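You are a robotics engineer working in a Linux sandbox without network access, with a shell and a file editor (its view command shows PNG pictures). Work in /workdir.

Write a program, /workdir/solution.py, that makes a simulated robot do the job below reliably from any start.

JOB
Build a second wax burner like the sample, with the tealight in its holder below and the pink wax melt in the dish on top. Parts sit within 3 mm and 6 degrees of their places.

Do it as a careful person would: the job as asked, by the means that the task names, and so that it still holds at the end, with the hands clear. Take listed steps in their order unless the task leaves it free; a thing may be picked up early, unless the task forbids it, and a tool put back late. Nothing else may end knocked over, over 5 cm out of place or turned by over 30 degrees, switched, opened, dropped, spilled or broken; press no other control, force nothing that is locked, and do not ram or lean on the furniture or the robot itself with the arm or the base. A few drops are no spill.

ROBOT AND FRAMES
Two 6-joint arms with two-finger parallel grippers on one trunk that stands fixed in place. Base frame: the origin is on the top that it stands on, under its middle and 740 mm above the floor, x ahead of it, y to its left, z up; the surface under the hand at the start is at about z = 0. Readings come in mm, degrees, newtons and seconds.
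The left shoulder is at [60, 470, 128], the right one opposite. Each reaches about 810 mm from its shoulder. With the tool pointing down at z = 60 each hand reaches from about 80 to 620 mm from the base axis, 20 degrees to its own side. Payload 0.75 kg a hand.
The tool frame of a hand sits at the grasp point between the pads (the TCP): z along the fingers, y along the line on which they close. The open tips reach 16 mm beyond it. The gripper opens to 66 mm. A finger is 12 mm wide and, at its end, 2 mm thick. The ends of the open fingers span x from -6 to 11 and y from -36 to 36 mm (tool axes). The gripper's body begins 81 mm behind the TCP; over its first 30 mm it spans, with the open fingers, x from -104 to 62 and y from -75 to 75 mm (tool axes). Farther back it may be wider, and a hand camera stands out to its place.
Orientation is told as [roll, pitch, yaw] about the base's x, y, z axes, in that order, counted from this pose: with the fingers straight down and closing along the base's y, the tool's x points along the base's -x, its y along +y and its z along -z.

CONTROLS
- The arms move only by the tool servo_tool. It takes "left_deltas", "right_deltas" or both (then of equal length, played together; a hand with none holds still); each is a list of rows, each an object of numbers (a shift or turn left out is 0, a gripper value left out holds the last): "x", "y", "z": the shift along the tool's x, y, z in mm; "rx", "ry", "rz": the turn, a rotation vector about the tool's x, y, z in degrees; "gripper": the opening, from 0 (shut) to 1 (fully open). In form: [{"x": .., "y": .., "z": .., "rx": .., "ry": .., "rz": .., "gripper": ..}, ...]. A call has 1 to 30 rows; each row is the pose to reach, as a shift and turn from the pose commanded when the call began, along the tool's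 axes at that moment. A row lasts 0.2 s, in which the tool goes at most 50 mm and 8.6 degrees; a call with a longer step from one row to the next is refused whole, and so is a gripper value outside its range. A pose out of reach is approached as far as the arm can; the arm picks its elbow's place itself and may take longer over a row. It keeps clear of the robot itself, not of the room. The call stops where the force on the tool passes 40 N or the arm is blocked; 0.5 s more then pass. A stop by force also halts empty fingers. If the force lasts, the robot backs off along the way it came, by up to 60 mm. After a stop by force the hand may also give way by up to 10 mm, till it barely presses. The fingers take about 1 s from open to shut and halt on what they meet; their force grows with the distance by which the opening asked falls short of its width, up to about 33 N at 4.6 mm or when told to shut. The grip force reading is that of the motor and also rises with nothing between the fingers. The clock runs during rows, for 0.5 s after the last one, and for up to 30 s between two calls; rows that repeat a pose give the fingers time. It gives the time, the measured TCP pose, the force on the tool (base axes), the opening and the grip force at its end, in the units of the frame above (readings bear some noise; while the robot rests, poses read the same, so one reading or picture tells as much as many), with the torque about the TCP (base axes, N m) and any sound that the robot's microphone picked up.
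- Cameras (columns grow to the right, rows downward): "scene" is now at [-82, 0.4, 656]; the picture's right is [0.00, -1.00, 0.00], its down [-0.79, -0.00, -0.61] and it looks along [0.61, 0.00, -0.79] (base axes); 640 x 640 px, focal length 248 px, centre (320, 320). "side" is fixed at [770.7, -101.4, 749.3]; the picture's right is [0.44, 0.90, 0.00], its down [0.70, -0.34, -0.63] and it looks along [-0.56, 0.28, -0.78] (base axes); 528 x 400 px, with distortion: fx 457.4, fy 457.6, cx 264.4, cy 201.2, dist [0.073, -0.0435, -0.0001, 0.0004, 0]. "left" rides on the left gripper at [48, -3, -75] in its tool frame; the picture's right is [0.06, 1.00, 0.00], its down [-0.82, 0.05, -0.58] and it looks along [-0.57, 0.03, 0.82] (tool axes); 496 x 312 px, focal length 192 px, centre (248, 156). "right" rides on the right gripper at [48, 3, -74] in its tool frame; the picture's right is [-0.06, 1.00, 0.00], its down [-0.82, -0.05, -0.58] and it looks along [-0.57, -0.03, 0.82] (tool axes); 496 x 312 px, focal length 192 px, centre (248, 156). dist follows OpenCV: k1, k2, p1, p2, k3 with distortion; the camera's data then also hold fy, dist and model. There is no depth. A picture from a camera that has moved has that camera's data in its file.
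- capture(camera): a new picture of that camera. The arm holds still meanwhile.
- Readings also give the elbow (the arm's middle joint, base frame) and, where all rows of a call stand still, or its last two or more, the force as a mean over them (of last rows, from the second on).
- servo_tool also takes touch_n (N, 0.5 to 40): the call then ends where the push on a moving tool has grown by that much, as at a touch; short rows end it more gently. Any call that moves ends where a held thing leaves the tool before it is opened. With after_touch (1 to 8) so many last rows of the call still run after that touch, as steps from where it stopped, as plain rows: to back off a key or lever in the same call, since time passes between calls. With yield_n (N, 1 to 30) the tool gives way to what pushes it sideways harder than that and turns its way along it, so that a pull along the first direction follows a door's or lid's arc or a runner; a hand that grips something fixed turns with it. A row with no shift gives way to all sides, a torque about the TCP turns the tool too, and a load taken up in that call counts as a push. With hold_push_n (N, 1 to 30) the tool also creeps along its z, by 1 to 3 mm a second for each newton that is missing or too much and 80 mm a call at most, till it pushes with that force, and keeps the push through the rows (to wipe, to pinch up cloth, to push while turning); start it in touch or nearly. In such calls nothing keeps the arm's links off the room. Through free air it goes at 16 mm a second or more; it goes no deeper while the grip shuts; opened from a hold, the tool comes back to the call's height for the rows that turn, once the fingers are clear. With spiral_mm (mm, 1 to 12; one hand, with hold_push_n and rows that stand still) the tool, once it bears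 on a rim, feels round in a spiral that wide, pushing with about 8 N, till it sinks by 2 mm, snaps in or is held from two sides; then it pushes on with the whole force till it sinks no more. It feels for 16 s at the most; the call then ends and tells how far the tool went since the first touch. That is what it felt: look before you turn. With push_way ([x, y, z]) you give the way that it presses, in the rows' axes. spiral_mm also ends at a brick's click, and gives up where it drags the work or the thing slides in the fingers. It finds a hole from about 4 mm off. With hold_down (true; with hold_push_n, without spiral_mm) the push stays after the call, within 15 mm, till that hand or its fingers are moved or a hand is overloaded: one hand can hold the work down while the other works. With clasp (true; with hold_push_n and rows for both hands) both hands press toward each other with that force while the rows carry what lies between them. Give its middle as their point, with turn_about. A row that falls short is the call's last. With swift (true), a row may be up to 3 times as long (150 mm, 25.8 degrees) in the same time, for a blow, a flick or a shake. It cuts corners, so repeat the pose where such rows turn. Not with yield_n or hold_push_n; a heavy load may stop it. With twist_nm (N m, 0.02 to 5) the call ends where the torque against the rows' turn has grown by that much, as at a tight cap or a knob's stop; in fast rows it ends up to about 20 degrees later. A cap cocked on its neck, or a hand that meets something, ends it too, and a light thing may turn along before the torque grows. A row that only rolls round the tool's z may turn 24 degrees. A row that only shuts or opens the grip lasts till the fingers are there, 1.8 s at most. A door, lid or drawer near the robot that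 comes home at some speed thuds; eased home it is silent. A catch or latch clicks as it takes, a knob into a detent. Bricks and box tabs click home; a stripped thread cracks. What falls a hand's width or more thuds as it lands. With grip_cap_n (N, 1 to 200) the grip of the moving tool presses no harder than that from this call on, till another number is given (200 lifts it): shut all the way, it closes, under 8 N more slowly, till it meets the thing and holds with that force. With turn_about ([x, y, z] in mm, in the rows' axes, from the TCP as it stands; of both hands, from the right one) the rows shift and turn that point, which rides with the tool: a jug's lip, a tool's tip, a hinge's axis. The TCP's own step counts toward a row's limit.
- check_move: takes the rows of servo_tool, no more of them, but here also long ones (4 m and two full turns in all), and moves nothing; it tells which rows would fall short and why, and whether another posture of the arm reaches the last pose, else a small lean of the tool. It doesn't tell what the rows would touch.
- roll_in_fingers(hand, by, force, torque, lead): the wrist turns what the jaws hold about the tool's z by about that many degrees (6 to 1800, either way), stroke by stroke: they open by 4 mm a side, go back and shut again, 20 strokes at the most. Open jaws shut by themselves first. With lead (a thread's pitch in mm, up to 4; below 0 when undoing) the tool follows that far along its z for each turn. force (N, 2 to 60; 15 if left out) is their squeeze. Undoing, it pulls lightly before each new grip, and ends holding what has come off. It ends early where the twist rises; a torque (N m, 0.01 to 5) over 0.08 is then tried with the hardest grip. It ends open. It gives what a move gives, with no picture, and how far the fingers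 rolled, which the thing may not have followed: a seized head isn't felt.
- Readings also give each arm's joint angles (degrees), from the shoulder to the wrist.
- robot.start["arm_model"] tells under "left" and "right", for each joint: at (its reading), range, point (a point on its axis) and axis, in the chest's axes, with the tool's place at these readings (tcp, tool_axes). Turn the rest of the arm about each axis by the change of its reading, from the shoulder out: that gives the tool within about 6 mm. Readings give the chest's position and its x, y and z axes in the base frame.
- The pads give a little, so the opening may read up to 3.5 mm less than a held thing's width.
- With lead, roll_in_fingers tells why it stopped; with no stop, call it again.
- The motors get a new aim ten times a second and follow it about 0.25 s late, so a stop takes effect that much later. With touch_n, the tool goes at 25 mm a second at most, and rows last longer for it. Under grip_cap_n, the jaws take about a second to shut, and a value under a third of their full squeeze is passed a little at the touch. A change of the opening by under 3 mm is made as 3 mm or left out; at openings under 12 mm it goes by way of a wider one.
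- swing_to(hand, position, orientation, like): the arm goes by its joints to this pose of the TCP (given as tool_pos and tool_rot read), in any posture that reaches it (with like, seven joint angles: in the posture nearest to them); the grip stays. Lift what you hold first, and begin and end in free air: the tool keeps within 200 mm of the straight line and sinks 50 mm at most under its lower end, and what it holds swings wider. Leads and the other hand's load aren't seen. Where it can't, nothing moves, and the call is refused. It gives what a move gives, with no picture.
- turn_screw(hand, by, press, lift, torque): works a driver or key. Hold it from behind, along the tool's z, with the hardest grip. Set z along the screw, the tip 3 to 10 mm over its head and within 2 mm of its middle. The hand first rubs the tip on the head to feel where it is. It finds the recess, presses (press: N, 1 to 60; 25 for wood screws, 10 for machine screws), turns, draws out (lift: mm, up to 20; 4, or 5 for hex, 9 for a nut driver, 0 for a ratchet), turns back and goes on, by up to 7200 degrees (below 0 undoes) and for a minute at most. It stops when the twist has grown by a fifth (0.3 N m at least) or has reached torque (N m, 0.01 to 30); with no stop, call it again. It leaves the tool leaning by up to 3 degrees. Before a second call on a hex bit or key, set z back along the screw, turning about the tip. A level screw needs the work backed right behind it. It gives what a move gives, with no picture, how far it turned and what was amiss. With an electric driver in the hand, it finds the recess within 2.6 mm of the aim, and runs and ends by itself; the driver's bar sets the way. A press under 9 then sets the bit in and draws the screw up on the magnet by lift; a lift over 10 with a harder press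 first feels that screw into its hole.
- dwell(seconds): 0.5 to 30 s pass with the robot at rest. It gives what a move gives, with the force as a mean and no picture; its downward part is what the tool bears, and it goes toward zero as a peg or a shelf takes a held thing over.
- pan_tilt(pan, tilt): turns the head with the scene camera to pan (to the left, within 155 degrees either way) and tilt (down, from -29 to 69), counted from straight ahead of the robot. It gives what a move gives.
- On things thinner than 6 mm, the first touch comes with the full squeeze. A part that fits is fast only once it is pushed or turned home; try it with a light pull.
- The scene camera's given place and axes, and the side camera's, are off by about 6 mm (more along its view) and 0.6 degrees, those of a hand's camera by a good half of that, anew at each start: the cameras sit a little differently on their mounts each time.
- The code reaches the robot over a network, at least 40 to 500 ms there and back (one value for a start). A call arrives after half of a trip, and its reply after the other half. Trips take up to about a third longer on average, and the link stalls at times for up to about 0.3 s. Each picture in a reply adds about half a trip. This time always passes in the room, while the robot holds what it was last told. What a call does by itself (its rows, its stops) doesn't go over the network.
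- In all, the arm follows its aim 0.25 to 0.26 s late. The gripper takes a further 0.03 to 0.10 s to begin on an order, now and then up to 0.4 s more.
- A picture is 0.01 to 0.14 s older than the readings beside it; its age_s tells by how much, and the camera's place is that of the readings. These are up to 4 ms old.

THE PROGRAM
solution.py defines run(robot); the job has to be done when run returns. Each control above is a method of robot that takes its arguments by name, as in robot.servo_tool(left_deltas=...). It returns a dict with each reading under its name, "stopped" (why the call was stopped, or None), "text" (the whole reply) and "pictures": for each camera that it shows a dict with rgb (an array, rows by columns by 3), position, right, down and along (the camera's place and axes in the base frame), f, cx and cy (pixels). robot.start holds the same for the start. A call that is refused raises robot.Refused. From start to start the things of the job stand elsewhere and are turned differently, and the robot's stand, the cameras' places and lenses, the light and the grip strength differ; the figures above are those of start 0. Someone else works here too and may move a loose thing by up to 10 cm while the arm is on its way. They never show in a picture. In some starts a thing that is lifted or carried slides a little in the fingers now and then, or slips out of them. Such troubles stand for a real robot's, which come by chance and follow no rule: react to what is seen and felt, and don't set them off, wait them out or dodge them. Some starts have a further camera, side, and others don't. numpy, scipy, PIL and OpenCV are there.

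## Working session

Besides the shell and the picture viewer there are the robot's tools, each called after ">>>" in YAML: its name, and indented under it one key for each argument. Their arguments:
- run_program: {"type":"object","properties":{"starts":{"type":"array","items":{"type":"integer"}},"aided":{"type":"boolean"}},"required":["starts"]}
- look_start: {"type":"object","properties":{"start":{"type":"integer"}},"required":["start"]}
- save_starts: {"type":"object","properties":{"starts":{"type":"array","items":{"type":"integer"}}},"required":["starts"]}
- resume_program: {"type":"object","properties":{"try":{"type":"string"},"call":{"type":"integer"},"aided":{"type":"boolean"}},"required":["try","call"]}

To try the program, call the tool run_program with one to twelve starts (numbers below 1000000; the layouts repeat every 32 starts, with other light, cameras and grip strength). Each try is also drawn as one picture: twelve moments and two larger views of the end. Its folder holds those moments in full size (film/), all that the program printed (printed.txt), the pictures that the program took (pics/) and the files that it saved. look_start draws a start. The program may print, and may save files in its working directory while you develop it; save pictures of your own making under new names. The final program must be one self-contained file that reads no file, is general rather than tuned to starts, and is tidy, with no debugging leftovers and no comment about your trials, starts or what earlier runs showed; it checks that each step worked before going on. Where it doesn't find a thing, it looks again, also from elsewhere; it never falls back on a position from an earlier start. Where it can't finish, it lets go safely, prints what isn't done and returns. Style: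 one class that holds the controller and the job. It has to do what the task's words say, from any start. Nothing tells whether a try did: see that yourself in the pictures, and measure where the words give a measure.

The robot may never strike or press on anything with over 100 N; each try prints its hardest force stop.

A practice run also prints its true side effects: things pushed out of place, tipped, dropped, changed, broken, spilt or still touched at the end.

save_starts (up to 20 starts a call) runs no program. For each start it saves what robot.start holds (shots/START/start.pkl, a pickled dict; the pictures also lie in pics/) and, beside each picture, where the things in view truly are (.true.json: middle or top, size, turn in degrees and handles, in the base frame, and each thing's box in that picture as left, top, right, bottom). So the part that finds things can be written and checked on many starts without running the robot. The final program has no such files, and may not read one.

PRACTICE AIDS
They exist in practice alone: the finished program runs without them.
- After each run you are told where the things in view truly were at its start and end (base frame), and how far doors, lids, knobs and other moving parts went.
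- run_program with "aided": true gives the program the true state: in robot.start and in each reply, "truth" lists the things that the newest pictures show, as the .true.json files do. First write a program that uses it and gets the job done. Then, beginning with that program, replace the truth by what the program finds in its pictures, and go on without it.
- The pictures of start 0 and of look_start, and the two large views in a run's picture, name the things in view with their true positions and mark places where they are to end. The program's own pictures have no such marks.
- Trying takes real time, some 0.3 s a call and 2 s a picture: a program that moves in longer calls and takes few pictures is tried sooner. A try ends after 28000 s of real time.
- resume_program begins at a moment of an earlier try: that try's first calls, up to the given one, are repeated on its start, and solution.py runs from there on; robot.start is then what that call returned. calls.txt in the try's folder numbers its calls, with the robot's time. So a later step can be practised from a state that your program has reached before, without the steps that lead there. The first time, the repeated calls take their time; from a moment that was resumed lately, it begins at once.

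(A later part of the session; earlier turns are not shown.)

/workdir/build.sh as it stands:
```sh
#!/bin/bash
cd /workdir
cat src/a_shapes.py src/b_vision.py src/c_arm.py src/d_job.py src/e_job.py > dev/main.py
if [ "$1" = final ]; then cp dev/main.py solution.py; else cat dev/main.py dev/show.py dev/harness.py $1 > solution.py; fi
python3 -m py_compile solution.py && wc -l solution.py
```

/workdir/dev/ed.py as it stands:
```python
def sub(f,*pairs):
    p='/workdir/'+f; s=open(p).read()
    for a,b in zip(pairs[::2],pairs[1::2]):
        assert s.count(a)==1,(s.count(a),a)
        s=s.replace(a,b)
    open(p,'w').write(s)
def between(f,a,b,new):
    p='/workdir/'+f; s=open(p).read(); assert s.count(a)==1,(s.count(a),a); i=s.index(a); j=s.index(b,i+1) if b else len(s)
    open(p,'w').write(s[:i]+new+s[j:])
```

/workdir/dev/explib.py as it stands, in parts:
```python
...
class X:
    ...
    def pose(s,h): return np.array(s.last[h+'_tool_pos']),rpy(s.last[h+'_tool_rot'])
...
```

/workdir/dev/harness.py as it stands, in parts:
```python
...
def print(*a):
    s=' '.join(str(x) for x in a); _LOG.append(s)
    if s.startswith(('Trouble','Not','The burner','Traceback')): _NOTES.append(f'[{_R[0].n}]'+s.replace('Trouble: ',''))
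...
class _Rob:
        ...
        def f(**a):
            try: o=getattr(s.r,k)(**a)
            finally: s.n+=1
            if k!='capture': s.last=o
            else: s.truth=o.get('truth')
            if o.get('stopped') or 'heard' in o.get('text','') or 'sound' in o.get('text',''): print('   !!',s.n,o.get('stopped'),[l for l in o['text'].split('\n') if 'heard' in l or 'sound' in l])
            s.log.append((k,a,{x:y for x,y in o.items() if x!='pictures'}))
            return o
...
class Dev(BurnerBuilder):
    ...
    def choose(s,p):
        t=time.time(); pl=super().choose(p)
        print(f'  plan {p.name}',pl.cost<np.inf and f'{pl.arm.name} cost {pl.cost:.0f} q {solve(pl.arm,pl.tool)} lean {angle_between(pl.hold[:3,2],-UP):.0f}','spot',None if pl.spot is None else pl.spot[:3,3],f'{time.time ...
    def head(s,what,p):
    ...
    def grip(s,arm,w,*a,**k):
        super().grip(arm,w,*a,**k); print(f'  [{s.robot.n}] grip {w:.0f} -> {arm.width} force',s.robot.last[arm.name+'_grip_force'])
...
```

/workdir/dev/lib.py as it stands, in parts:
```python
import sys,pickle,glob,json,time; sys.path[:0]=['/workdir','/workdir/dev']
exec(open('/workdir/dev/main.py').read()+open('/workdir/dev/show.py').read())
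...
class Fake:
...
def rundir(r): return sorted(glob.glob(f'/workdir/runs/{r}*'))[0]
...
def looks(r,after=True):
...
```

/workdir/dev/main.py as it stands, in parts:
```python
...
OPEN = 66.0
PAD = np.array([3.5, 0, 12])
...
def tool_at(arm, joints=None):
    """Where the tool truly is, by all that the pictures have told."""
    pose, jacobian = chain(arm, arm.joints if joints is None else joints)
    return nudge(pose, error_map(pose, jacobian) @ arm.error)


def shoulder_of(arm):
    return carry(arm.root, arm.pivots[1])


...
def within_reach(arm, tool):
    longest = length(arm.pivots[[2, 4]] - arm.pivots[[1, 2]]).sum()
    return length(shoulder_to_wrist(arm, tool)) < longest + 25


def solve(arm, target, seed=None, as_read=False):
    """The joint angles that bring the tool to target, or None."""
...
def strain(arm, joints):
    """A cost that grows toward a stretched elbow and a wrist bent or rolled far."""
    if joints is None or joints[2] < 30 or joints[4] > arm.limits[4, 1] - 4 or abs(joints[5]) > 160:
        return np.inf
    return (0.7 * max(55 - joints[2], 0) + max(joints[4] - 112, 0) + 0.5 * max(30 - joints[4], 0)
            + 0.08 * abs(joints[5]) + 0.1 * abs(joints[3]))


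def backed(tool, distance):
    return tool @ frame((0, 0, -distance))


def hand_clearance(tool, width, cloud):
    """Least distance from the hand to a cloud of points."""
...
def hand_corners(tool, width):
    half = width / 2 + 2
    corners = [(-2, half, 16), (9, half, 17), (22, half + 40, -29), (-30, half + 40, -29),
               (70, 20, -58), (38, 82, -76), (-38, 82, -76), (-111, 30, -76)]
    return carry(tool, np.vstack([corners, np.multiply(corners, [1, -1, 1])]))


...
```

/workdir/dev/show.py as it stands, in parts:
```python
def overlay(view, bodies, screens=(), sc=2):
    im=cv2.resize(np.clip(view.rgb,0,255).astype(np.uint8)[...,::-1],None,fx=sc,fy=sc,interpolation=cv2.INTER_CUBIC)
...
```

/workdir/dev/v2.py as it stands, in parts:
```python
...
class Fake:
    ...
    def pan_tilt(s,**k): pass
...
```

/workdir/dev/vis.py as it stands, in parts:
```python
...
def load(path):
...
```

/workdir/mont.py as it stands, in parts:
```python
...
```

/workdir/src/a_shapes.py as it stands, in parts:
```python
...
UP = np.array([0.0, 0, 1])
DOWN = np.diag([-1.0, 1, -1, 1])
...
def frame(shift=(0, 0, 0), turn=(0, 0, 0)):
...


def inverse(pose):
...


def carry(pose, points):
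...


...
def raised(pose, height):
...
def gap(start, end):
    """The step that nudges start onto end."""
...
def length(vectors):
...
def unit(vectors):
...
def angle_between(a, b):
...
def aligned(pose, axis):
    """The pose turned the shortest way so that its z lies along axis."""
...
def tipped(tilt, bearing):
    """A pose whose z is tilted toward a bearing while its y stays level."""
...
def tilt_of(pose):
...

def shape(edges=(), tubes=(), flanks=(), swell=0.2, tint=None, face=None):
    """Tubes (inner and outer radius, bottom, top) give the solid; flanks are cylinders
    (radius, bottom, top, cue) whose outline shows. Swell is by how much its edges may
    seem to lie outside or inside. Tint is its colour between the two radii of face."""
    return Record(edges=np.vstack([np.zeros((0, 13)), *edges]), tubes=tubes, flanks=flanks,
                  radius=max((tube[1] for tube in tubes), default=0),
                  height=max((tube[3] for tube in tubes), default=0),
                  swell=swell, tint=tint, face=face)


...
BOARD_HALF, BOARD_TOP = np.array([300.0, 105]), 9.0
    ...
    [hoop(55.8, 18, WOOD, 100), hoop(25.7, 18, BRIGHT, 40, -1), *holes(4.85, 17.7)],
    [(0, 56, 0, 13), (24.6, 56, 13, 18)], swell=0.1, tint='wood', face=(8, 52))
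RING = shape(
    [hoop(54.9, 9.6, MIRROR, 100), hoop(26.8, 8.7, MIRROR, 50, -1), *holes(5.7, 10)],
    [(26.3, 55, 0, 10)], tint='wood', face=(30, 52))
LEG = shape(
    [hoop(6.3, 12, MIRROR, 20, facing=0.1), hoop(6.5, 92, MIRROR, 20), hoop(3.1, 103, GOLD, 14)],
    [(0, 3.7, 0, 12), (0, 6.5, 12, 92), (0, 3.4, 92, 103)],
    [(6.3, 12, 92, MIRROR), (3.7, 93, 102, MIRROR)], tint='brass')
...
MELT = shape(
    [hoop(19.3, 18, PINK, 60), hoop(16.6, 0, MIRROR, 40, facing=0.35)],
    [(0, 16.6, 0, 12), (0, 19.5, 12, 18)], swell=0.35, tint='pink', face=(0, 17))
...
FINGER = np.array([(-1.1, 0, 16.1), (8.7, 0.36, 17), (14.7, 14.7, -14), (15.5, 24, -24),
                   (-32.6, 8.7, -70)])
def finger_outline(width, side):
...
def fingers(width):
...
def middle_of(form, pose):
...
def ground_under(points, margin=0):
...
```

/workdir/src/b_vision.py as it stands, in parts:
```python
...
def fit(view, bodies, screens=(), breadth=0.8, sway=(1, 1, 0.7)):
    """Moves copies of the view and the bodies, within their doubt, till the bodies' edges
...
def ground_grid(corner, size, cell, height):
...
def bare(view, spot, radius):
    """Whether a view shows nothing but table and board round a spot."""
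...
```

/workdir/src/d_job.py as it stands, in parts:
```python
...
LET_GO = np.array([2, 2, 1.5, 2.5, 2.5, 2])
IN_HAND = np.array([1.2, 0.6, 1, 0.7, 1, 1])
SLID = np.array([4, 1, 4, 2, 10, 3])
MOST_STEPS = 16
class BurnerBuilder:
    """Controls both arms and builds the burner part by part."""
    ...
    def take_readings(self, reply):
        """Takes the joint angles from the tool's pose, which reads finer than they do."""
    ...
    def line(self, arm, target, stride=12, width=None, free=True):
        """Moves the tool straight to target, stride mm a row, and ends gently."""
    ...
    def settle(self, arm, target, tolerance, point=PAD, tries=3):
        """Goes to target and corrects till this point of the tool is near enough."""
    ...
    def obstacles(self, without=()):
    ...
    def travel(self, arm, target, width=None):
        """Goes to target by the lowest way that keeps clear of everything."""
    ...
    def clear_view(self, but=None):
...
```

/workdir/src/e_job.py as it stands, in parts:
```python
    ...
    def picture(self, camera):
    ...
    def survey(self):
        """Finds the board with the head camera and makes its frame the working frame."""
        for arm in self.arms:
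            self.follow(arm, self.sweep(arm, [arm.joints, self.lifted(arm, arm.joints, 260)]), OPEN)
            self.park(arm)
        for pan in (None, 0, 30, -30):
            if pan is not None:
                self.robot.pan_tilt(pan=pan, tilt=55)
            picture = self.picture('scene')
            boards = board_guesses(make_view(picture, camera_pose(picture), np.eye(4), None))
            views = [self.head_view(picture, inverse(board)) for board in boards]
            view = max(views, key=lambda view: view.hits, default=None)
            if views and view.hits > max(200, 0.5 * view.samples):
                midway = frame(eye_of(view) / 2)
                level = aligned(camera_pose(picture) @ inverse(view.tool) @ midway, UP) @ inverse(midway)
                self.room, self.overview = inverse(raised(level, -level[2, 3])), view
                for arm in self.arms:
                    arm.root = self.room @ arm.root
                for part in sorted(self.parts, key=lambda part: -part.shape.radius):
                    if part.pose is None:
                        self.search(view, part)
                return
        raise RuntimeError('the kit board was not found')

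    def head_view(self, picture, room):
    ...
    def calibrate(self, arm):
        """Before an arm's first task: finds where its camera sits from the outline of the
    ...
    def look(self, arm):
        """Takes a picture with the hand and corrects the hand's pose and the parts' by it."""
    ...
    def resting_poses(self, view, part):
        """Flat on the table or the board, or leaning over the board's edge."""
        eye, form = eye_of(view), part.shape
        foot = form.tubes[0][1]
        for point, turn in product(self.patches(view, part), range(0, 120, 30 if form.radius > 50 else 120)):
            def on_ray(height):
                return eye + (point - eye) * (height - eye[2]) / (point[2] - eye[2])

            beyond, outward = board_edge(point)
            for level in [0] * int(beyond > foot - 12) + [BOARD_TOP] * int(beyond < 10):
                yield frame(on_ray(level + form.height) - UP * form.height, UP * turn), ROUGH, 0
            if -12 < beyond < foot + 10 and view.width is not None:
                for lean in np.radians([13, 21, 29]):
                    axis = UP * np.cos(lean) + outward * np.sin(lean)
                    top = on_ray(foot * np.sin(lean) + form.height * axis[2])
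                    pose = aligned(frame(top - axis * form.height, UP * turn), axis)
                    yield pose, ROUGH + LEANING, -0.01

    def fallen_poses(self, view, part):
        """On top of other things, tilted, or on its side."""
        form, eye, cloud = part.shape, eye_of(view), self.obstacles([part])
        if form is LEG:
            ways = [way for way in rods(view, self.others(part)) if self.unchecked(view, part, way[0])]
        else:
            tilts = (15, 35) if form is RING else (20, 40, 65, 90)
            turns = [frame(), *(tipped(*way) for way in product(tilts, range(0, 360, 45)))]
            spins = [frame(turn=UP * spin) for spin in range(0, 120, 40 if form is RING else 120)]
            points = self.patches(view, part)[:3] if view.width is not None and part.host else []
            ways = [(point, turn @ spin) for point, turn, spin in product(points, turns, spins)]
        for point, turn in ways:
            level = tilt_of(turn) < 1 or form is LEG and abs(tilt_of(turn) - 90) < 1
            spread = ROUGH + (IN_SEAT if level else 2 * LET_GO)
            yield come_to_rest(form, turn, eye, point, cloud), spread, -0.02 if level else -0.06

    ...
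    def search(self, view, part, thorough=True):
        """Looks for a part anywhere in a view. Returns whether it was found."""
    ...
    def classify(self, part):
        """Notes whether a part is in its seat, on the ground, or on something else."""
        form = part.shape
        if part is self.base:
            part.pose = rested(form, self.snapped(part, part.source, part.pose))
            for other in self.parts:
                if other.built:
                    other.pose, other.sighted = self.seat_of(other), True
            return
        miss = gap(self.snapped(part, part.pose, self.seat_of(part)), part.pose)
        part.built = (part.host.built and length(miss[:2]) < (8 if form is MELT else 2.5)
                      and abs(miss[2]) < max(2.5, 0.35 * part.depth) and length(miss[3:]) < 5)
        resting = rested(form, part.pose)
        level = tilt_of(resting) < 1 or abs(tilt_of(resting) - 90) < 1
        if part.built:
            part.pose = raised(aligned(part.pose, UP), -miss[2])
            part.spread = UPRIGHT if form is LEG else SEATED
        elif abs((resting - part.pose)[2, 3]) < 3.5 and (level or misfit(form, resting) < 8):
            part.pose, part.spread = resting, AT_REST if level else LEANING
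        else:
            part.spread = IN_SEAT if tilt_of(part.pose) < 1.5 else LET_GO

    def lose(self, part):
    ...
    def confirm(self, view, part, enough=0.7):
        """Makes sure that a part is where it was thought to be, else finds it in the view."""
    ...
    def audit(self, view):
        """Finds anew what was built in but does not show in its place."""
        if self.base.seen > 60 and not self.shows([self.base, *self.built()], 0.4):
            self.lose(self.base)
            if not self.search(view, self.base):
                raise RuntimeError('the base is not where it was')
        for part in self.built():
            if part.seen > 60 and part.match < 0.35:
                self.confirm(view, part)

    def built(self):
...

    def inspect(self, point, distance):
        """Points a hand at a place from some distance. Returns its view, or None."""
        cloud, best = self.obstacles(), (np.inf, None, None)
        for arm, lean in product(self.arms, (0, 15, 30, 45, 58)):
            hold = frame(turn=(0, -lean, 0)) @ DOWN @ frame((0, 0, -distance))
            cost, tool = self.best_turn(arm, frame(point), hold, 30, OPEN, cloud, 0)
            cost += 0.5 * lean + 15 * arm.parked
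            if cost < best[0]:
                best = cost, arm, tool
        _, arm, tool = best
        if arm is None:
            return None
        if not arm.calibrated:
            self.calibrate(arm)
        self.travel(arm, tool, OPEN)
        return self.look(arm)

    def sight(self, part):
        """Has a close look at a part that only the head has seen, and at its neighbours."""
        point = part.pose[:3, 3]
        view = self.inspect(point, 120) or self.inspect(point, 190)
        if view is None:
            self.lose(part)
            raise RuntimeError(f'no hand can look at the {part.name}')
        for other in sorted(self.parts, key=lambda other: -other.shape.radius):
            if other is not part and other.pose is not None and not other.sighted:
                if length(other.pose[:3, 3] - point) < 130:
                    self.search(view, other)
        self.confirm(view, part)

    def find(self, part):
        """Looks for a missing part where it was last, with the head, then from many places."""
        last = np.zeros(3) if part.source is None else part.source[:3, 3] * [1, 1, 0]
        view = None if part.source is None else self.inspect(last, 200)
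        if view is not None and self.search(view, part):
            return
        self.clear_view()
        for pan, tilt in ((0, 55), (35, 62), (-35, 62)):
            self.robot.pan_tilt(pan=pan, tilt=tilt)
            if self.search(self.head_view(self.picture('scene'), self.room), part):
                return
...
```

```bash
cd /workdir && cat > /tmp/e3.py <<'E'
import sys; sys.path.insert(0,'/workdir/dev')
from ed import *
sub('src/a_shapes.py',
"def shape(edges=(), tubes=(), flanks=(), swell=0.2, tint=None, face=None):","def shape(edges=(), tubes=(), flanks=(), swell=0.2, tint=None, face=None, pitch=None):",
"""Tint is its colour between the two radii of face.\"\"\"""","""Tint is its colour between the two radii of face.
    Pitch is the turn after which it looks the same (None: any).\"\"\"""",
"swell=swell, tint=tint, face=face)","swell=swell, tint=tint, face=face, pitch=pitch)",
"tint='wood', face=(8, 52))","tint='wood', face=(8, 52), pitch=120)",
"tint='wood', face=(30, 52))","tint='wood', face=(30, 52), pitch=120)")
sub('src/e_job.py',
"range(0, 120, 30 if form.radius > 50 else 120)","range(0, form.pitch or 1, 30)",
"range(0, 120, 40 if form is RING else 120)","range(0, form.pitch or 1, 40)",
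"other.pose, other.sighted = self.seat_of(other), True","other.pose, other.sighted = self.seat_of(other), part.sighted",
"""            for other in self.parts:
                if other.built:
                    other.pose, other.sighted""","""            for other in self.built():
                other.pose, other.sighted""",
"""            for other in self.parts:
                if other.built:
                    other.pose = None""","""            for other in self.built():
                other.pose = None""",
"        if self.base.seen > 60 and not","        if not self.base.sighted:\n            return\n        if self.base.seen > 60 and not",
"""                        self.search(view, part)
                return""","""                        self.search(view, part, thorough=False)
                return""")
between('src/e_job.py','    def inspect(',None,'''    def inspect(self, point, distance):
        """Points an empty hand at a place from some distance. Returns its view, or None."""
        cloud, best = self.obstacles(), (np.inf, None, None)
        for arm, lean in product(self.arms, (0, 15, 30, 45, 58)):
            hold = tipped(-lean, 0) @ DOWN @ frame((0, 0, -distance))
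            cost, tool = self.best_turn(arm, frame(point), hold, 30, [OPEN], cloud, 0)
            cost += 0.5 * lean + 15 * arm.parked
            if cost < best[0] and arm.load is None:
                best = cost, arm, tool
        _, arm, tool = best
        if arm is None:
            return None
        if not arm.calibrated:
            self.calibrate(arm)
        self.travel(arm, tool, OPEN)
        return self.look(arm)

    def sight(self, part):
        """Has a close look at a part that only the head has seen, and at its neighbours."""
        point = middle_of(part.shape, part.pose)
        view = self.inspect(point, 70 + 1.5 * max(part.shape.radius, 28)) or self.inspect(point, 190)
        if view is None:
            part.not_at.append(point)
            self.lose(part)
            raise RuntimeError(f'no hand can look at the {part.name}')
        for other in sorted(self.parts, key=lambda other: -other.shape.radius):
            if other is not part and other.pose is not None and not (other.sighted or other.built):
                if length(other.pose[:3, 3] - point) < 130:
                    self.search(view, other, thorough=False)
        self.confirm(view, part)

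    def find(self, part):
        """Looks for a missing part where it was last, with the head, then from many places."""
        last = np.zeros(3) if part.source is None else part.source[:3, 3] * [1, 1, 0]
        if part.source is not None and part is not self.base:
            view = self.inspect(last, 200)
            if view is not None and self.search(view, part):
                return
        self.clear_view()
        for pan, tilt in ((0, 55), (35, 62), (-35, 62)):
            self.robot.pan_tilt(pan=pan, tilt=tilt)
            if self.search(self.head_view(self.picture('scene'), self.room), part):
                return
        places = ground_grid((-420, -130), (700, 400), 130.0, 0.0).reshape(-1, 3)
        for place in places[np.argsort(length(places - last))]:
            view = self.inspect(place, 200)
            if view is not None and self.search(view, part):
                return
        part.steps = MOST_STEPS
        raise RuntimeError(f'the {part.name} was not found')

    # ------------------------------------------------------------ planning

    @staticmethod
    def holds(part, toppled):
        """Ways to hold a part: a cost, the hand's lean and the tool's pose in the part's frame.
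        What has toppled is taken aslant, nearer to the fingertips, so that it can be set upright."""
        leans = (42, 52, 62, -42, -52) if toppled else (0, 12, -12, 22, -22, 32, 42, 52)
        for lean, (rank, tips) in product(leans, enumerate(part.tips)):
            tool = tipped(-lean, 0) @ DOWN @ frame(-PAD - 3 * toppled * UP)
            tool = raised(tool, tips - carry(tool, FINGER[:2])[:, 2].min())
            cost = 12 * rank + (0 if toppled else 0.6 * abs(lean) + max(lean - 32, 0))
            if part.shape is RING:
                wall = frame(turn=(0, 0, 30)) @ frame((RING.radius - part.span / 2, 0, 0))
                for side in (90, -90):
                    yield cost, lean, wall @ frame(turn=(0, 0, side)) @ tool
            else:
                yield cost, lean, tool

    @staticmethod
    def openings(part):
        """The openings that the fingers pass as they take a part, the widest first."""
        return np.linspace(min(OPEN, part.span + 20), part.span, 3)

    @staticmethod
    def best_turn(arm, pose, hold, pitch, widths, cloud, rise):
        """The cost and the tool's pose for a hold on something at pose, at the best of its turns.
        The hand must be able to come to it, to work its fingers there and to rise from it."""
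        outward = unit((pose[:3, 3] - shoulder_of(arm)) * [1, 1, 0])
        tools = [pose @ frame(turn=(0, 0, turn)) @ hold for turn in range(0, 360, pitch or 15)]
        best = np.inf, None
        for tool in sorted(tools, key=lambda tool: tool[:3, 0] @ outward):
            if 0.07 * angle_between(-tool[:3, 0] * [1, 1, 0], outward) > best[0]:
                break
            corners = hand_corners(tool, widths[0])
            ground = (corners[:, 2] - ground_under(corners, 2)).min()
            if ground < 1.2 or not within_reach(arm, tool):
                continue
            near = cloud[cloud[:, 2] > corners[:, 2].min() - 2]
            ways = [tool, backed(tool, 20), backed(tool, 45), raised(tool, rise)]
            room = min(hand_clearance(way, widths[0], near) for way in ways)
            cost = 2.5 * max(14 - room, 0) + 6 * max(5 - ground, 0) + 60 * max(0.8 + tool[2, 2], 0)
            if room > 1 and cost < best[0] and all(hand_clearance(tool, w, near) > 0.5 for w in widths[1:]):
                joints = solve(arm, tool)
                if joints is not None:
                    cost += max(strain(arm, solve(arm, way, joints)) for way in (tool, *ways[2:]))
                    if cost < best[0]:
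                        best = cost, tool
        return best

    @staticmethod
    def seat_of(part):
        return aligned(part.host.pose, UP) @ part.seat

    @staticmethod
    def entry(part, hold, spot):
        """How deep a held part has to go down, and how much of that it has to fall because
        the fingertips have no room."""
        if spot is not None:
            return part.depth if part.shape is LEG else 3, 0
        tips = carry(hold, np.vstack([finger_outline(part.span, side)[:2] for side in (-1, 1)]))
        return part.depth, float(np.clip(part.depth - tips[:, 2].min() - part.dip, 0, part.depth))

    def delivery(self, arm, part, hold, spot, cloud):
        """The cost and the tool's pose for letting a part go in its seat, or at a spot."""
        depth, fall = self.entry(part, hold, spot)
        goal = raised(self.seat_of(part), fall) if spot is None else spot
        return self.best_turn(arm, goal, hold, part.shape.pitch, [part.span + 8], cloud,
                              depth - fall + 15)

    def plan(self, part, start, spot=None):
        """The cheapest way for one arm to take a part from start to its seat (or to spot)."""
        cloud, best = self.obstacles([part]), Record(cost=np.inf, spot=spot)
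        beside = self.obstacles([part, part.host if spot is None else None])
        toppled = tilt_of(start) > 50
        starts = [start]
        if part.shape is LEG and toppled:
            starts.append(start @ frame(UP * LEG.height, (0, 180, 0)))
        for (cost, lean, hold), arm, start in product(self.holds(part, toppled), self.arms, starts):
            cost += part.fuss * abs(lean) * (spot is None) + 15 * part.failed.count((arm.name, lean))
            if cost < best.cost:
                extra, tool = self.best_turn(arm, start, hold, part.shape.pitch, self.openings(part),
                                             cloud, part.depth + 20)
                cost += extra
            if cost < best.cost:
                cost += self.delivery(arm, part, hold, spot, beside)[0]
            if cost < best.cost:
                vars(best).update(cost=cost, arm=arm, tool=tool, lean=lean, start=start)
        return best

    def free_spots(self, part, first):
        """Bare, flat places with room all round, where arm first and the one nearest to the
        base reach with ease. Only the table between the board and the robot is trusted."""
        cloud, radius = self.obstacles([part]), max(part.shape.radius, 15)
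        spots = ground_grid((-340, -260), (600, 540), 20.0, 0.0).reshape(-1, 3)
        spots[:, 2] = ground_under(spots)
        spots = spots[(np.abs(spots[:, 1]) < BOARD_HALF[1])
                      | (spots[:, 1] * (self.room[1, 3] - spots[:, 1]) > 0)]
        cost = 0.3 * length(spots - self.base.pose[:3, 3])
        for arm in (first, self.nearest_arm(self.base)):
            cost += np.maximum(np.abs(length((spots - shoulder_of(arm))[:, :2]) - 350) - 100, 0)
        margin = np.where(cloud[:, 2] > BOARD_TOP + 1, 30, 10) + np.clip(cloud[:, 2] / 2 - 15, 0, 60)
        taken = []
        for spot in spots[np.argsort(cost)]:
            if ((length((cloud - spot)[:, :2]) - margin).min() > radius
                    and all(length(spot - other) > 45 for other in taken)
                    and (spot[2] > 0 or bare(self.overview, spot, radius + 25))):
                taken.append(spot)
                yield frame(spot)
                if len(taken) == 8:
                    return

    def nearest_arm(self, part):
        return min(self.arms, key=lambda arm: length(shoulder_of(arm) - part.pose[:3, 3]))

    def choose(self, part):
        """The plan for a part's next move: to its seat, or to a spot where a better hold or
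        the other arm can take it. Its cost is infinite where there is none."""
        direct = self.plan(part, part.pose)
        if direct.cost > (55 if part.shape is not LEG else 150):
            for spot in self.free_spots(part, self.nearest_arm(part)):
                first = self.plan(part, part.pose, spot)
                if first.cost < direct.cost - 10 and self.plan(part, spot).cost < direct.cost - 20:
                    return first
        return direct

    # ------------------------------------------------------------ handling

    @staticmethod
    def snapped(part, pose, goal):
        """The goal, turned about its axis to be nearest to pose as far as the part allows."""
        turn, pitch = gap(goal, aligned(pose, goal[:3, 2]))[3:] @ goal[:3, 2], part.shape.pitch
        return goal @ frame(turn=(0, 0, pitch * round(turn / pitch) if pitch else turn))

    def pick(self, plan, part):
        """Takes a part and lifts it clear."""
        arm, part.pose, part.hold = plan.arm, plan.start, (plan.arm.name, plan.lean)

        def aim(distance):
            turned = self.snapped(part, plan.start, part.pose)
            return backed(turned @ inverse(plan.start) @ plan.tool, distance)

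        above, opening = self.overhang(part), self.openings(part)[0]
        self.travel(arm, aim(above + 22), opening)
        try:
            for distance in (above, 0, 0):
                self.confirm(self.look(arm), part)
                moved = gap(plan.tool, aim(0))
                if length(moved[:3]) > 10 or length(moved[3:]) > 10 or part.built:
                    raise RuntimeError(f'the {part.name} lies otherwise than was thought')
                if length(gap(tool_at(arm), aim(distance))[:3]) > 1.8:
                    self.settle(arm, aim(distance), 1.3)
            self.grip(arm, 0, part.squeeze)
            if not -5 < arm.width - part.span < 2.5:
                part.failed.append(part.hold)
                self.grip(arm, opening)
                raise RuntimeError(f'the fingers missed the {part.name}')
        except RuntimeError:
            self.line(arm, backed(plan.tool, above + 22))
            raise
        tool = tool_at(arm)
        centred = gap(tool, aim(0))[:3] @ tool[:3, 1] * tool[:3, 1]
        part.source, part.goal = part.pose, plan.spot
        part.pose = part.grasp = inverse(tool) @ frame(-centred) @ part.pose
        part.held, part.spread, arm.load = True, IN_HAND, part
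        self.line(arm, raised(tool, part.depth + 20), 6, free=False)
        self.check_load(arm)

    @staticmethod
    def overhang(part):
        """How far the hand has to draw back for its tips to be clear of a part."""
        return part.shape.height - part.tips[0] + 10

    def feel_load(self, arm):
        """Notices by the opening where a load has left the fingers."""
        part = arm.load
        if part is not None and arm.width < part.span - 7:
            part.pose, part.held, arm.load = tool_at(arm) @ part.pose, False, None
            self.lose(part)
            self.withdraw(arm, 30)
            raise RuntimeError(f'the {part.name} slipped out of the fingers')

    def check_load(self, arm):
        """Looks at what the hand holds, and finds it anew if it has slid in the fingers."""
        part = arm.load
        view = self.look(arm)
        if part.match < 0.7 or length((part.pose - part.grasp)[:3, 3]) > 2:
            steady, guess = copy(view), copy(part)
            steady.doubt, guess.spread = np.zeros((6, 6)), SLID
            for turn in (0, 18, -18):
                guess.pose = frame(PAD, (0, turn, 0)) @ frame(-PAD) @ part.pose
                found = fit(steady, [guess])[1][0]
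                if found.seen >= 20 and found.match > part.match + (0.15 if turn else 0.05):
                    part.pose, part.grasp, part.match = found.pose, found.pose, found.match
        self.audit(view)

    def ready(self, part):
        return all(other.built for other in (part.host, *part.after))

    def put(self, arm):
        """Brings the load to its seat, else to a free spot, else back; sets it down, lets go."""
        part = arm.load
        goals = [part.goal] * (part.goal is not None or self.ready(part))
        for spot in chained(goals, [] if part.shape is LEG else self.free_spots(part, arm)):
            cloud = self.obstacles([part.host if spot is None else None])
            tool = self.delivery(arm, part, inverse(part.pose), spot, cloud)[1]
            if tool is not None:
                break
        else:
            spot, tool = part.source, part.source @ inverse(part.pose)

        def goal():
            return self.seat_of(part) if spot is None else spot

        def aim(height, aside):
            turned = self.snapped(part, tool_at(arm) @ part.pose, goal())
            return frame(aside + UP * height) @ turned @ inverse(part.pose)

        def offset():
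            return (tool_at(arm) @ part.pose - goal())[:3, 3]

        def line_up(height, aside):
            for _ in range(4):
                self.settle(arm, aim(height, aside), 1.0, part.pose[:3, 3])
                self.check_load(arm)
                if length((offset() - aside)[:2]) < (1.1 if spot is None else 3):
                    break

        depth, fall = self.entry(part, inverse(part.pose), spot)
        self.travel(arm, raised(tool, depth - fall + 15))
        self.check_load(arm)
        ahead = unit(-tool[:3, 0] * [1, 1, 0])
        for aside in np.outer((0, 0, 1.8, -1.8, 0, 3.5, -3.5), ahead):
            line_up(depth + 4, aside)
            depth, fall = self.entry(part, inverse(part.pose), spot)
            self.line(arm, aim(fall if fall else -2, aside), 3, free=False)
            self.check_load(arm)
            if spot is not None or offset()[2] < fall + 0.55 * (depth - fall):
                break
            self.line(arm, raised(tool_at(arm), depth + 6 - offset()[2]), 5, free=False)
        else:
            part.failed.append(part.hold)
            part.goal = next(self.free_spots(part, arm), part.source)
            raise RuntimeError(f'the {part.name} does not go in')
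        if spot is None and part.shape is MELT and length(offset()[:2]) > 1.1:
            line_up(fall, aside)
        self.release(arm, self.snapped(part, tool_at(arm) @ part.pose, goal()), fall)
        self.judge(arm, part)

    def release(self, arm, expected, fall):
        """Opens the fingers and draws back."""
        part = arm.load
        part.pose, part.held, part.spread, arm.load = expected, False, LET_GO, None
        self.grip(arm, min(OPEN, arm.width + 5 if fall else part.span + 8))
        self.line(arm, raised(tool_at(arm), 10), 5, free=False)
        self.withdraw(arm, self.overhang(part) + 10)

    def withdraw(self, arm, distance):
        """Draws the hand back, and up till the fingers have room to open wide."""
        tool, cloud = backed(tool_at(arm), distance), self.obstacles()
        self.line(arm, tool)
        for rise in range(0, 80, 10):
            if hand_clearance(raised(tool, rise), OPEN, cloud) > 6:
                if rise:
                    self.line(arm, raised(tool, rise))
                self.grip(arm, OPEN)
                return

    def judge(self, arm, part):
        """Looks at how a part has come to lie, and notes whether it is in its seat."""
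        view = self.look(arm)
        self.confirm(view, part, enough=1)
        self.audit(view)

    # ------------------------------------------------------------ the order of work

    def locate(self, part):
        """Takes a step toward knowing where a part is. Returns False if none is needed."""
        if part.sighted:
            return False
        part.steps += 1
        if part.pose is None:
            self.find(part)
        else:
            self.sight(part)
        return True

    def advance(self):
        """Takes the next step of the work. Returns False where none is left."""
        if not self.base.sighted:
            return self.base.steps < MOST_STEPS and self.locate(self.base)
        for arm in self.arms:
            if arm.load is not None:
                arm.load.steps += 1
                if arm.load.steps > MOST_STEPS:
                    arm.load.goal = arm.load.source
                if arm.load.steps > MOST_STEPS + 3:
                    return False
                self.put(arm)
                return True
        due = [part for part in self.parts
               if not part.built and part.steps < MOST_STEPS and self.ready(part)]
        for part in due:
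            if self.locate(part):
                return True
            plan = self.choose(part)
            if plan.cost < np.inf:
                part.steps += 1
                if plan.arm.calibrated:
                    self.pick(plan, part)
                else:
                    self.calibrate(plan.arm)
                return True
        return False

    def let_go(self, arm):
        """Lowers what a hand still holds till it touches down, and opens the fingers."""
        tool = tool_at(arm)
        down = tool[:3, :3].T @ -UP * (tool[2, 3] + 10)
        rows = [dict(zip('xyz', (down * share).tolist())) for share in np.linspace(0, 1, 31)[1:]]
        self.take_readings(self.robot.servo_tool(**{arm.name + '_deltas': rows}, touch_n=8))
        arm.order = arm.joints
        self.release(arm, tool_at(arm) @ arm.load.pose, 0)

    def attempt(self, step, *arguments):
        """Takes a step and returns what it does. Trouble is reported, and gives None."""
        try:
            return step(*arguments)
        except (RuntimeError, np.linalg.LinAlgError, self.robot.Refused) as trouble:
            print(f'Trouble: {trouble}')
            return None

    def run(self):
        self.attempt(self.survey)
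        while self.overview is not None and self.attempt(self.advance) is not False:
            pass
        for arm in self.arms:
            if arm.load is not None:
                self.attempt(self.let_go, arm)
            if not arm.parked:
                self.attempt(self.park, arm)
        missing = [part.name for part in self.parts if not part.built]
        print('Not done: ' + ', '.join(missing) if missing else 'The burner is built.')


def run(robot):
    BurnerBuilder(robot).run()
''')
sub('dev/harness.py',"lean {angle_between(pl.hold[:3,2],-UP):.0f}","lean {pl.lean}")
E
python3 /tmp/e3.py && ./build.sh && cat dev/pl.py | head -50; cat dev/v2.py
```

```text
1725 solution.py
from lib import *
from truth import truth
def setup(s):
    st=pickle.load(open(f'/workdir/shots/{s}/start.pkl','rb')); b=BurnerBuilder(Fake(st))
    T=truth(s); bd=(T.get('board') or T['base'])[0]; K=frame((*bd['centre'][:2],0),(0,0,bd['yaw']))@frame((0,0 if 'board' in T else -38,0))
    b.room=inverse(K)
    for a in b.arms: a.root=b.room@a.root
    b.overview=b.head_view(st['pictures']['scene'],b.room)
    for p in b.parts:
        if p.name in('holder','tealight','dish','melt'):
            t=T.get(p.name,[None])[0]
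            if t is None: continue
            c=carry(b.room,t['centre']); out=board_edge(c)[1]; a=np.radians(t['tilt']); ax=UP*np.cos(a)+out*np.sin(a)
            p.pose=aligned(frame(c-ax*t['size'][2]/2),ax); p.sighted=True; p.tilt=t['tilt']
    return b
def desc(pl): return 'None' if pl.cost==np.inf else f"{pl.arm.name[0]}{pl.cost:.0f}/{angle_between(pl.hold[:3,2],-UP):.0f}"
def one(s):
    b=setup(s); out=[]; t=time.time()
    for p in b.parts:
        if p.pose is None: out.append(p.name+' ?'); p.pose=b.seat_of(p); continue
        txt=p.name[:3]+(f'^{p.tilt}' if getattr(p,'tilt',0) else '')
        for k in range(3):
            pl=b.choose(p); spot=pl.spot; txt+=' '+desc(pl)
            if spot is None or pl.cost==np.inf: break
            txt+=f'>{spot[0,3]:.0f},{spot[1,3]:.0f}'; p.pose=spot
        p.pose=b.seat_of(p); p.built=True; out.append(txt)
    return f'{s} '+' | '.join(out)+f' {time.time()-t:.0f}s'
if __name__=='__main__':
    from multiprocessing import Pool
    for r in Pool(2).imap(one,[int(a) for a in sys.argv[1:]] or range(32)): print(r,flush=True)
import sys,pickle,time; sys.path[:0]=['.','dev']
exec(open('dev/main.py').read()+open('dev/show.py').read())
from mont import mont
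from truth import truth
np.set_printoptions(precision=1,suppress=True,linewidth=200)
class Fake:
    Refused=KeyError
    def __init__(s,st): s.start=st
    def capture(s,camera): return s.start
    def pan_tilt(s,**k): pass
class B(BurnerBuilder):
    def follow(s,*a,**k): pass
    def park(s,a): pass
    def head_view(s,p,r):
        v=super().head_view(p,r); s.vs.append(v); return v
def make(s):
    st=pickle.load(open(f'shots/{s}/start.pkl','rb')); b=B(Fake(st)); b.vs=[]; return b
if __name__=='__main__':
  for s in range(32):
    b=make(s); t=time.time()
    try: b.survey()
    except RuntimeError as e: print(s,e,[(v.hits,v.samples) for v in b.vs[:4]]); continue
    T=truth(s); K=inverse(b.room); bd=(T.get('board') or T['base'])[0]; KT=frame((*bd['centre'][:2],0),(0,0,bd['yaw']))@frame((0,0 if 'board' in T else -38,0))
    out=[]
    for p in b.parts:
        if p.name in('holder','tealight','dish','melt'):
            if p.pose is None: out.append(p.name+' NONE')
            elif p.name in T: out.append(f"{p.name} {length((carry(p.pose,(0,0,p.shape.height/2))-carry(inverse(KT),T[p.name][0]['centre']))[:2]):.0f}")
    print(s,gap(KT,K)[[0,1,5]],sorted([int(v.hits) for v in b.vs])[::-1],out,round(time.time()-t,1))
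```

```bash
cd /workdir && python3 - <<'E'
import sys; sys.path.insert(0,'/workdir/dev')
from ed import *
sub('src/e_job.py',"""        while self.overview is not None and self.attempt(self.advance) is not False:
            pass
""","""        for _ in range(MOST_STEPS * len(self.parts)):
            if self.overview is None or self.attempt(self.advance) is False:
                break
""")
sub('dev/pl.py',"{angle_between(pl.hold[:3,2],-UP):.0f}","{pl.lean}")
E
./build.sh; cat > dev/lg2.py <<'E'
from lib import *
import re
# leg search on the drop pictures
def job(r):
    b=BurnerBuilder(Fake(pickle.load(open('/workdir/shots/0/start.pkl','rb')))); b.room=pickle.load(open(rundir(r)+'/dump.pkl','rb'))[2]
    for a in b.arms: a.root=b.room@a.root
    return b
CASES={'014_start0':[(29,0,(-74,339,7)),(44,1,(103,15,77)),(46,1,(103,15,77)),(63,2,(72,-8,61)),(65,2,(72,-8,61))],
'014_start1':[(28,0,(9,178,7)),(30,0,(9,178,7)),(49,1,(86,15,61)),(69,2,(32,15,33)),(71,2,(32,15,33))],
'014_start3':[(27,0,(87,69,61)),(44,1,(3,17,74)),(61,2,(83,-16,61))],
'014_start8':[(26,0,(-30,33,33)),(28,0,(-30,33,33)),(30,0,(-30,33,33)),(47,1,(89,17,61)),(65,2,(62,1,61))]}
def one(r):
    L=looks(r); out=[]; known={}
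    for n,k,c in CASES[r]:
        if n not in L: continue
        v,B=L[n]; b=job(r); legs=b.parts[2:5]
        for j in range(k): legs[j].pose=known.get(j); legs[j].sighted=j in known
        b.parts[0].pose=frame((-60,-63,9))
        p=legs[k]; p.pose=None; p.sighted=False; t=time.time(); ok=b.search(v,p)
        out.append(f'{r} {n} {ok} '+(f'err {middle_of(LEG,p.pose)-c} tilt {tilt_of(p.pose):.0f} m {p.match:.2f}/{p.seen} sp {p.spread[:4]}' if ok else '')+f' {time.time()-t:.1f}s')
        if ok and length(middle_of(LEG,p.pose)-c)<6:
            known[k]=p.pose; t=time.time(); pl=b.choose(p); out[-1]+=f' plan {pl.cost:.0f}'+(f' {pl.arm.name} {pl.lean} {None if pl.spot is None else pl.spot[:3,3]}' if pl.cost<1e9 else '')+f' {time.time()-t:.0f}s'
    # head
    d=rundir(r); f=sorted(glob.glob(d+'/pics/*scene.png'))[-1]; pic=json.load(open(f[:-3]+'json')); pic['rgb']=cv2.imread(f)[...,::-1]
    b=job(r); b.parts[0].pose=frame((-60,-63,9)); legs=b.parts[2:5]
    for p in legs: p.pose=None; p.sighted=False
    v=b.head_view(pic,b.room)
    for p in legs:
        ok=b.search(v,p); out.append(f'  head {ok} '+(f'{middle_of(LEG,p.pose)} tilt {tilt_of(p.pose):.0f} m {p.match:.2f}' if ok else ''))
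    return '\n'.join(out)
if __name__=='__main__':
    from multiprocessing import Pool
    np.set_printoptions(precision=1)
    for o in Pool(2).imap(one,CASES): print(o)
E
cd dev && python3 lg2.py
```

```text
1726 solution.py
014_start0 29 True err [ 3.7  2.5 -0.5] tilt 90 m 0.92/88 sp [0.8 0.8 0.  0. ] 0.4s plan 61 left -52 None 0s
014_start0 44 True err [0.8 0.2 1.1] tilt 0 m 0.99/94 sp [1.2 1.2 0.3 0.3] 0.5s plan 4 left 0 None 0s
014_start0 46 True err [0.8 0.3 1. ] tilt 0 m 1.00/96 sp [1.2 1.2 0.3 0.3] 0.5s plan 4 left 0 None 0s
014_start0 63 True err [-388.7 -322.2   -9.5] tilt 0 m 0.84/45 sp [0.8 0.8 0.  0. ] 0.7s
014_start0 65 False  0.4s
  head True [538.7 252.4  40.4] tilt 130 m 0.88
  head True [108.3   9.   46.7] tilt 68 m 0.90
  head True [-74.4 342.6  20. ] tilt 96 m 0.97
014_start1 28 True err [-443.4 -643.    -0.5] tilt 90 m 0.79/97 sp [0.8 0.8 0.  0. ] 0.5s
014_start1 30 False  0.6s
014_start1 49 True err [ 0.2  0.1 -0.5] tilt 0 m 1.00/97 sp [0.8 0.8 0.  0. ] 0.5s plan 4 left 0 None 0s
014_start1 69 False  0.6s
014_start1 71 True err [-285.4 -311.7   18.5] tilt 0 m 1.00/48 sp [0.8 0.8 0.  0. ] 0.8s
  head True [84.1 18.  60.5] tilt 0 m 0.92
  head True [34.2 13.8 33.7] tilt 90 m 0.92
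  head True [528.7 304.8  39.3] tilt 131 m 0.91
014_start3 27 True err [-433.4 -403.7  -42. ] tilt 76 m 0.92/96 sp [2.  2.  1.5 2.5] 0.6s
014_start3 44 True err [-0.3  1.3 -0.5] tilt 0 m 0.99/96 sp [1.2 1.2 0.3 0.3] 0.6s plan 1 left 0 None 0s
014_start3 61 True err [ 0.1  1.5 -0.5] tilt 0 m 1.00/97 sp [0.8 0.8 0.  0. ] 0.5s plan 17 left -12 None 0s
  head True [ 1.8 19.2 73.7] tilt 0 m 0.98
  head True [85.3 72.4 60.5] tilt 0 m 0.97
  head True [ 81.6 -12.   60.5] tilt 0 m 0.94
014_start8 26 True err [28.5 45.  33.5] tilt 1 m 0.59/92 sp [1.2 1.2 0.3 0.3] 0.7s
014_start8 28 True err [29.5 46.8 33.5] tilt 0 m 0.75/97 sp [0.3 0.3 0.  0.4] 0.7s
014_start8 30 True err [-369.4 -343.9   -7. ] tilt 66 m 0.96/92 sp [2.  2.  1.5 2.5] 0.8s
014_start8 47 True err [-93.4  27.9   0.5] tilt 138 m 0.91/55 sp [2.  2.  1.5 2.5] 0.6s
014_start8 65 True err [27.2 16.2  4.7] tilt 0 m 1.00/92 sp [1.2 1.2 0.3 0.3] 0.7s
  head True [90.  15.6 60.5] tilt 0 m 0.89
  head True [521.1 287.1  38.8] tilt 132 m 0.91
  head True [555.  343.8  20.1] tilt 123 m 0.94
```

```bash
cd /workdir/dev && cat > lg3.py <<'E'
from lib import *
ims=[]
def bl(v):
    sm=cv2.GaussianBlur(v.rgb,(0,0),.6); logs=np.log(sm+10); red,blue,light=logs[...,0]-logs[...,1],logs[...,2]-logs[...,1],sm.max(2)
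    table=(np.abs(red-0.17)<0.13)&(np.abs(blue+0.33)<0.2)&(light>130)
    blue=blue-0.3-np.median(blue[table]); return cv2.applyColorMap(np.clip((-blue-.3)*255/1.0,0,255).astype(np.uint8),cv2.COLORMAP_JET)
for r,n in [('014_start0',65),('014_start1',30),('014_start8',28),('014_start3',27)]:
    v,B=looks(r)[n]; ims+= [v.rgb.astype(np.uint8)[...,::-1],bl(v)]
f=sorted(glob.glob(rundir('014_start1')+'/pics/*scene.png'))[-1]; im=cv2.imread(f); v=Record(rgb=im[...,::-1].astype(np.float32))
ims+=[cv2.resize(x[230:438,100:431],(496,312)) for x in (im,bl(v))]
ims+=[ims[-1]*0]*2
cv2.imwrite('/workdir/pics/z.png',np.vstack([np.hstack(ims[i:i+4]) for i in (0,4,8)]))
E
python3 lg3.py
```

```text
(no output)
```

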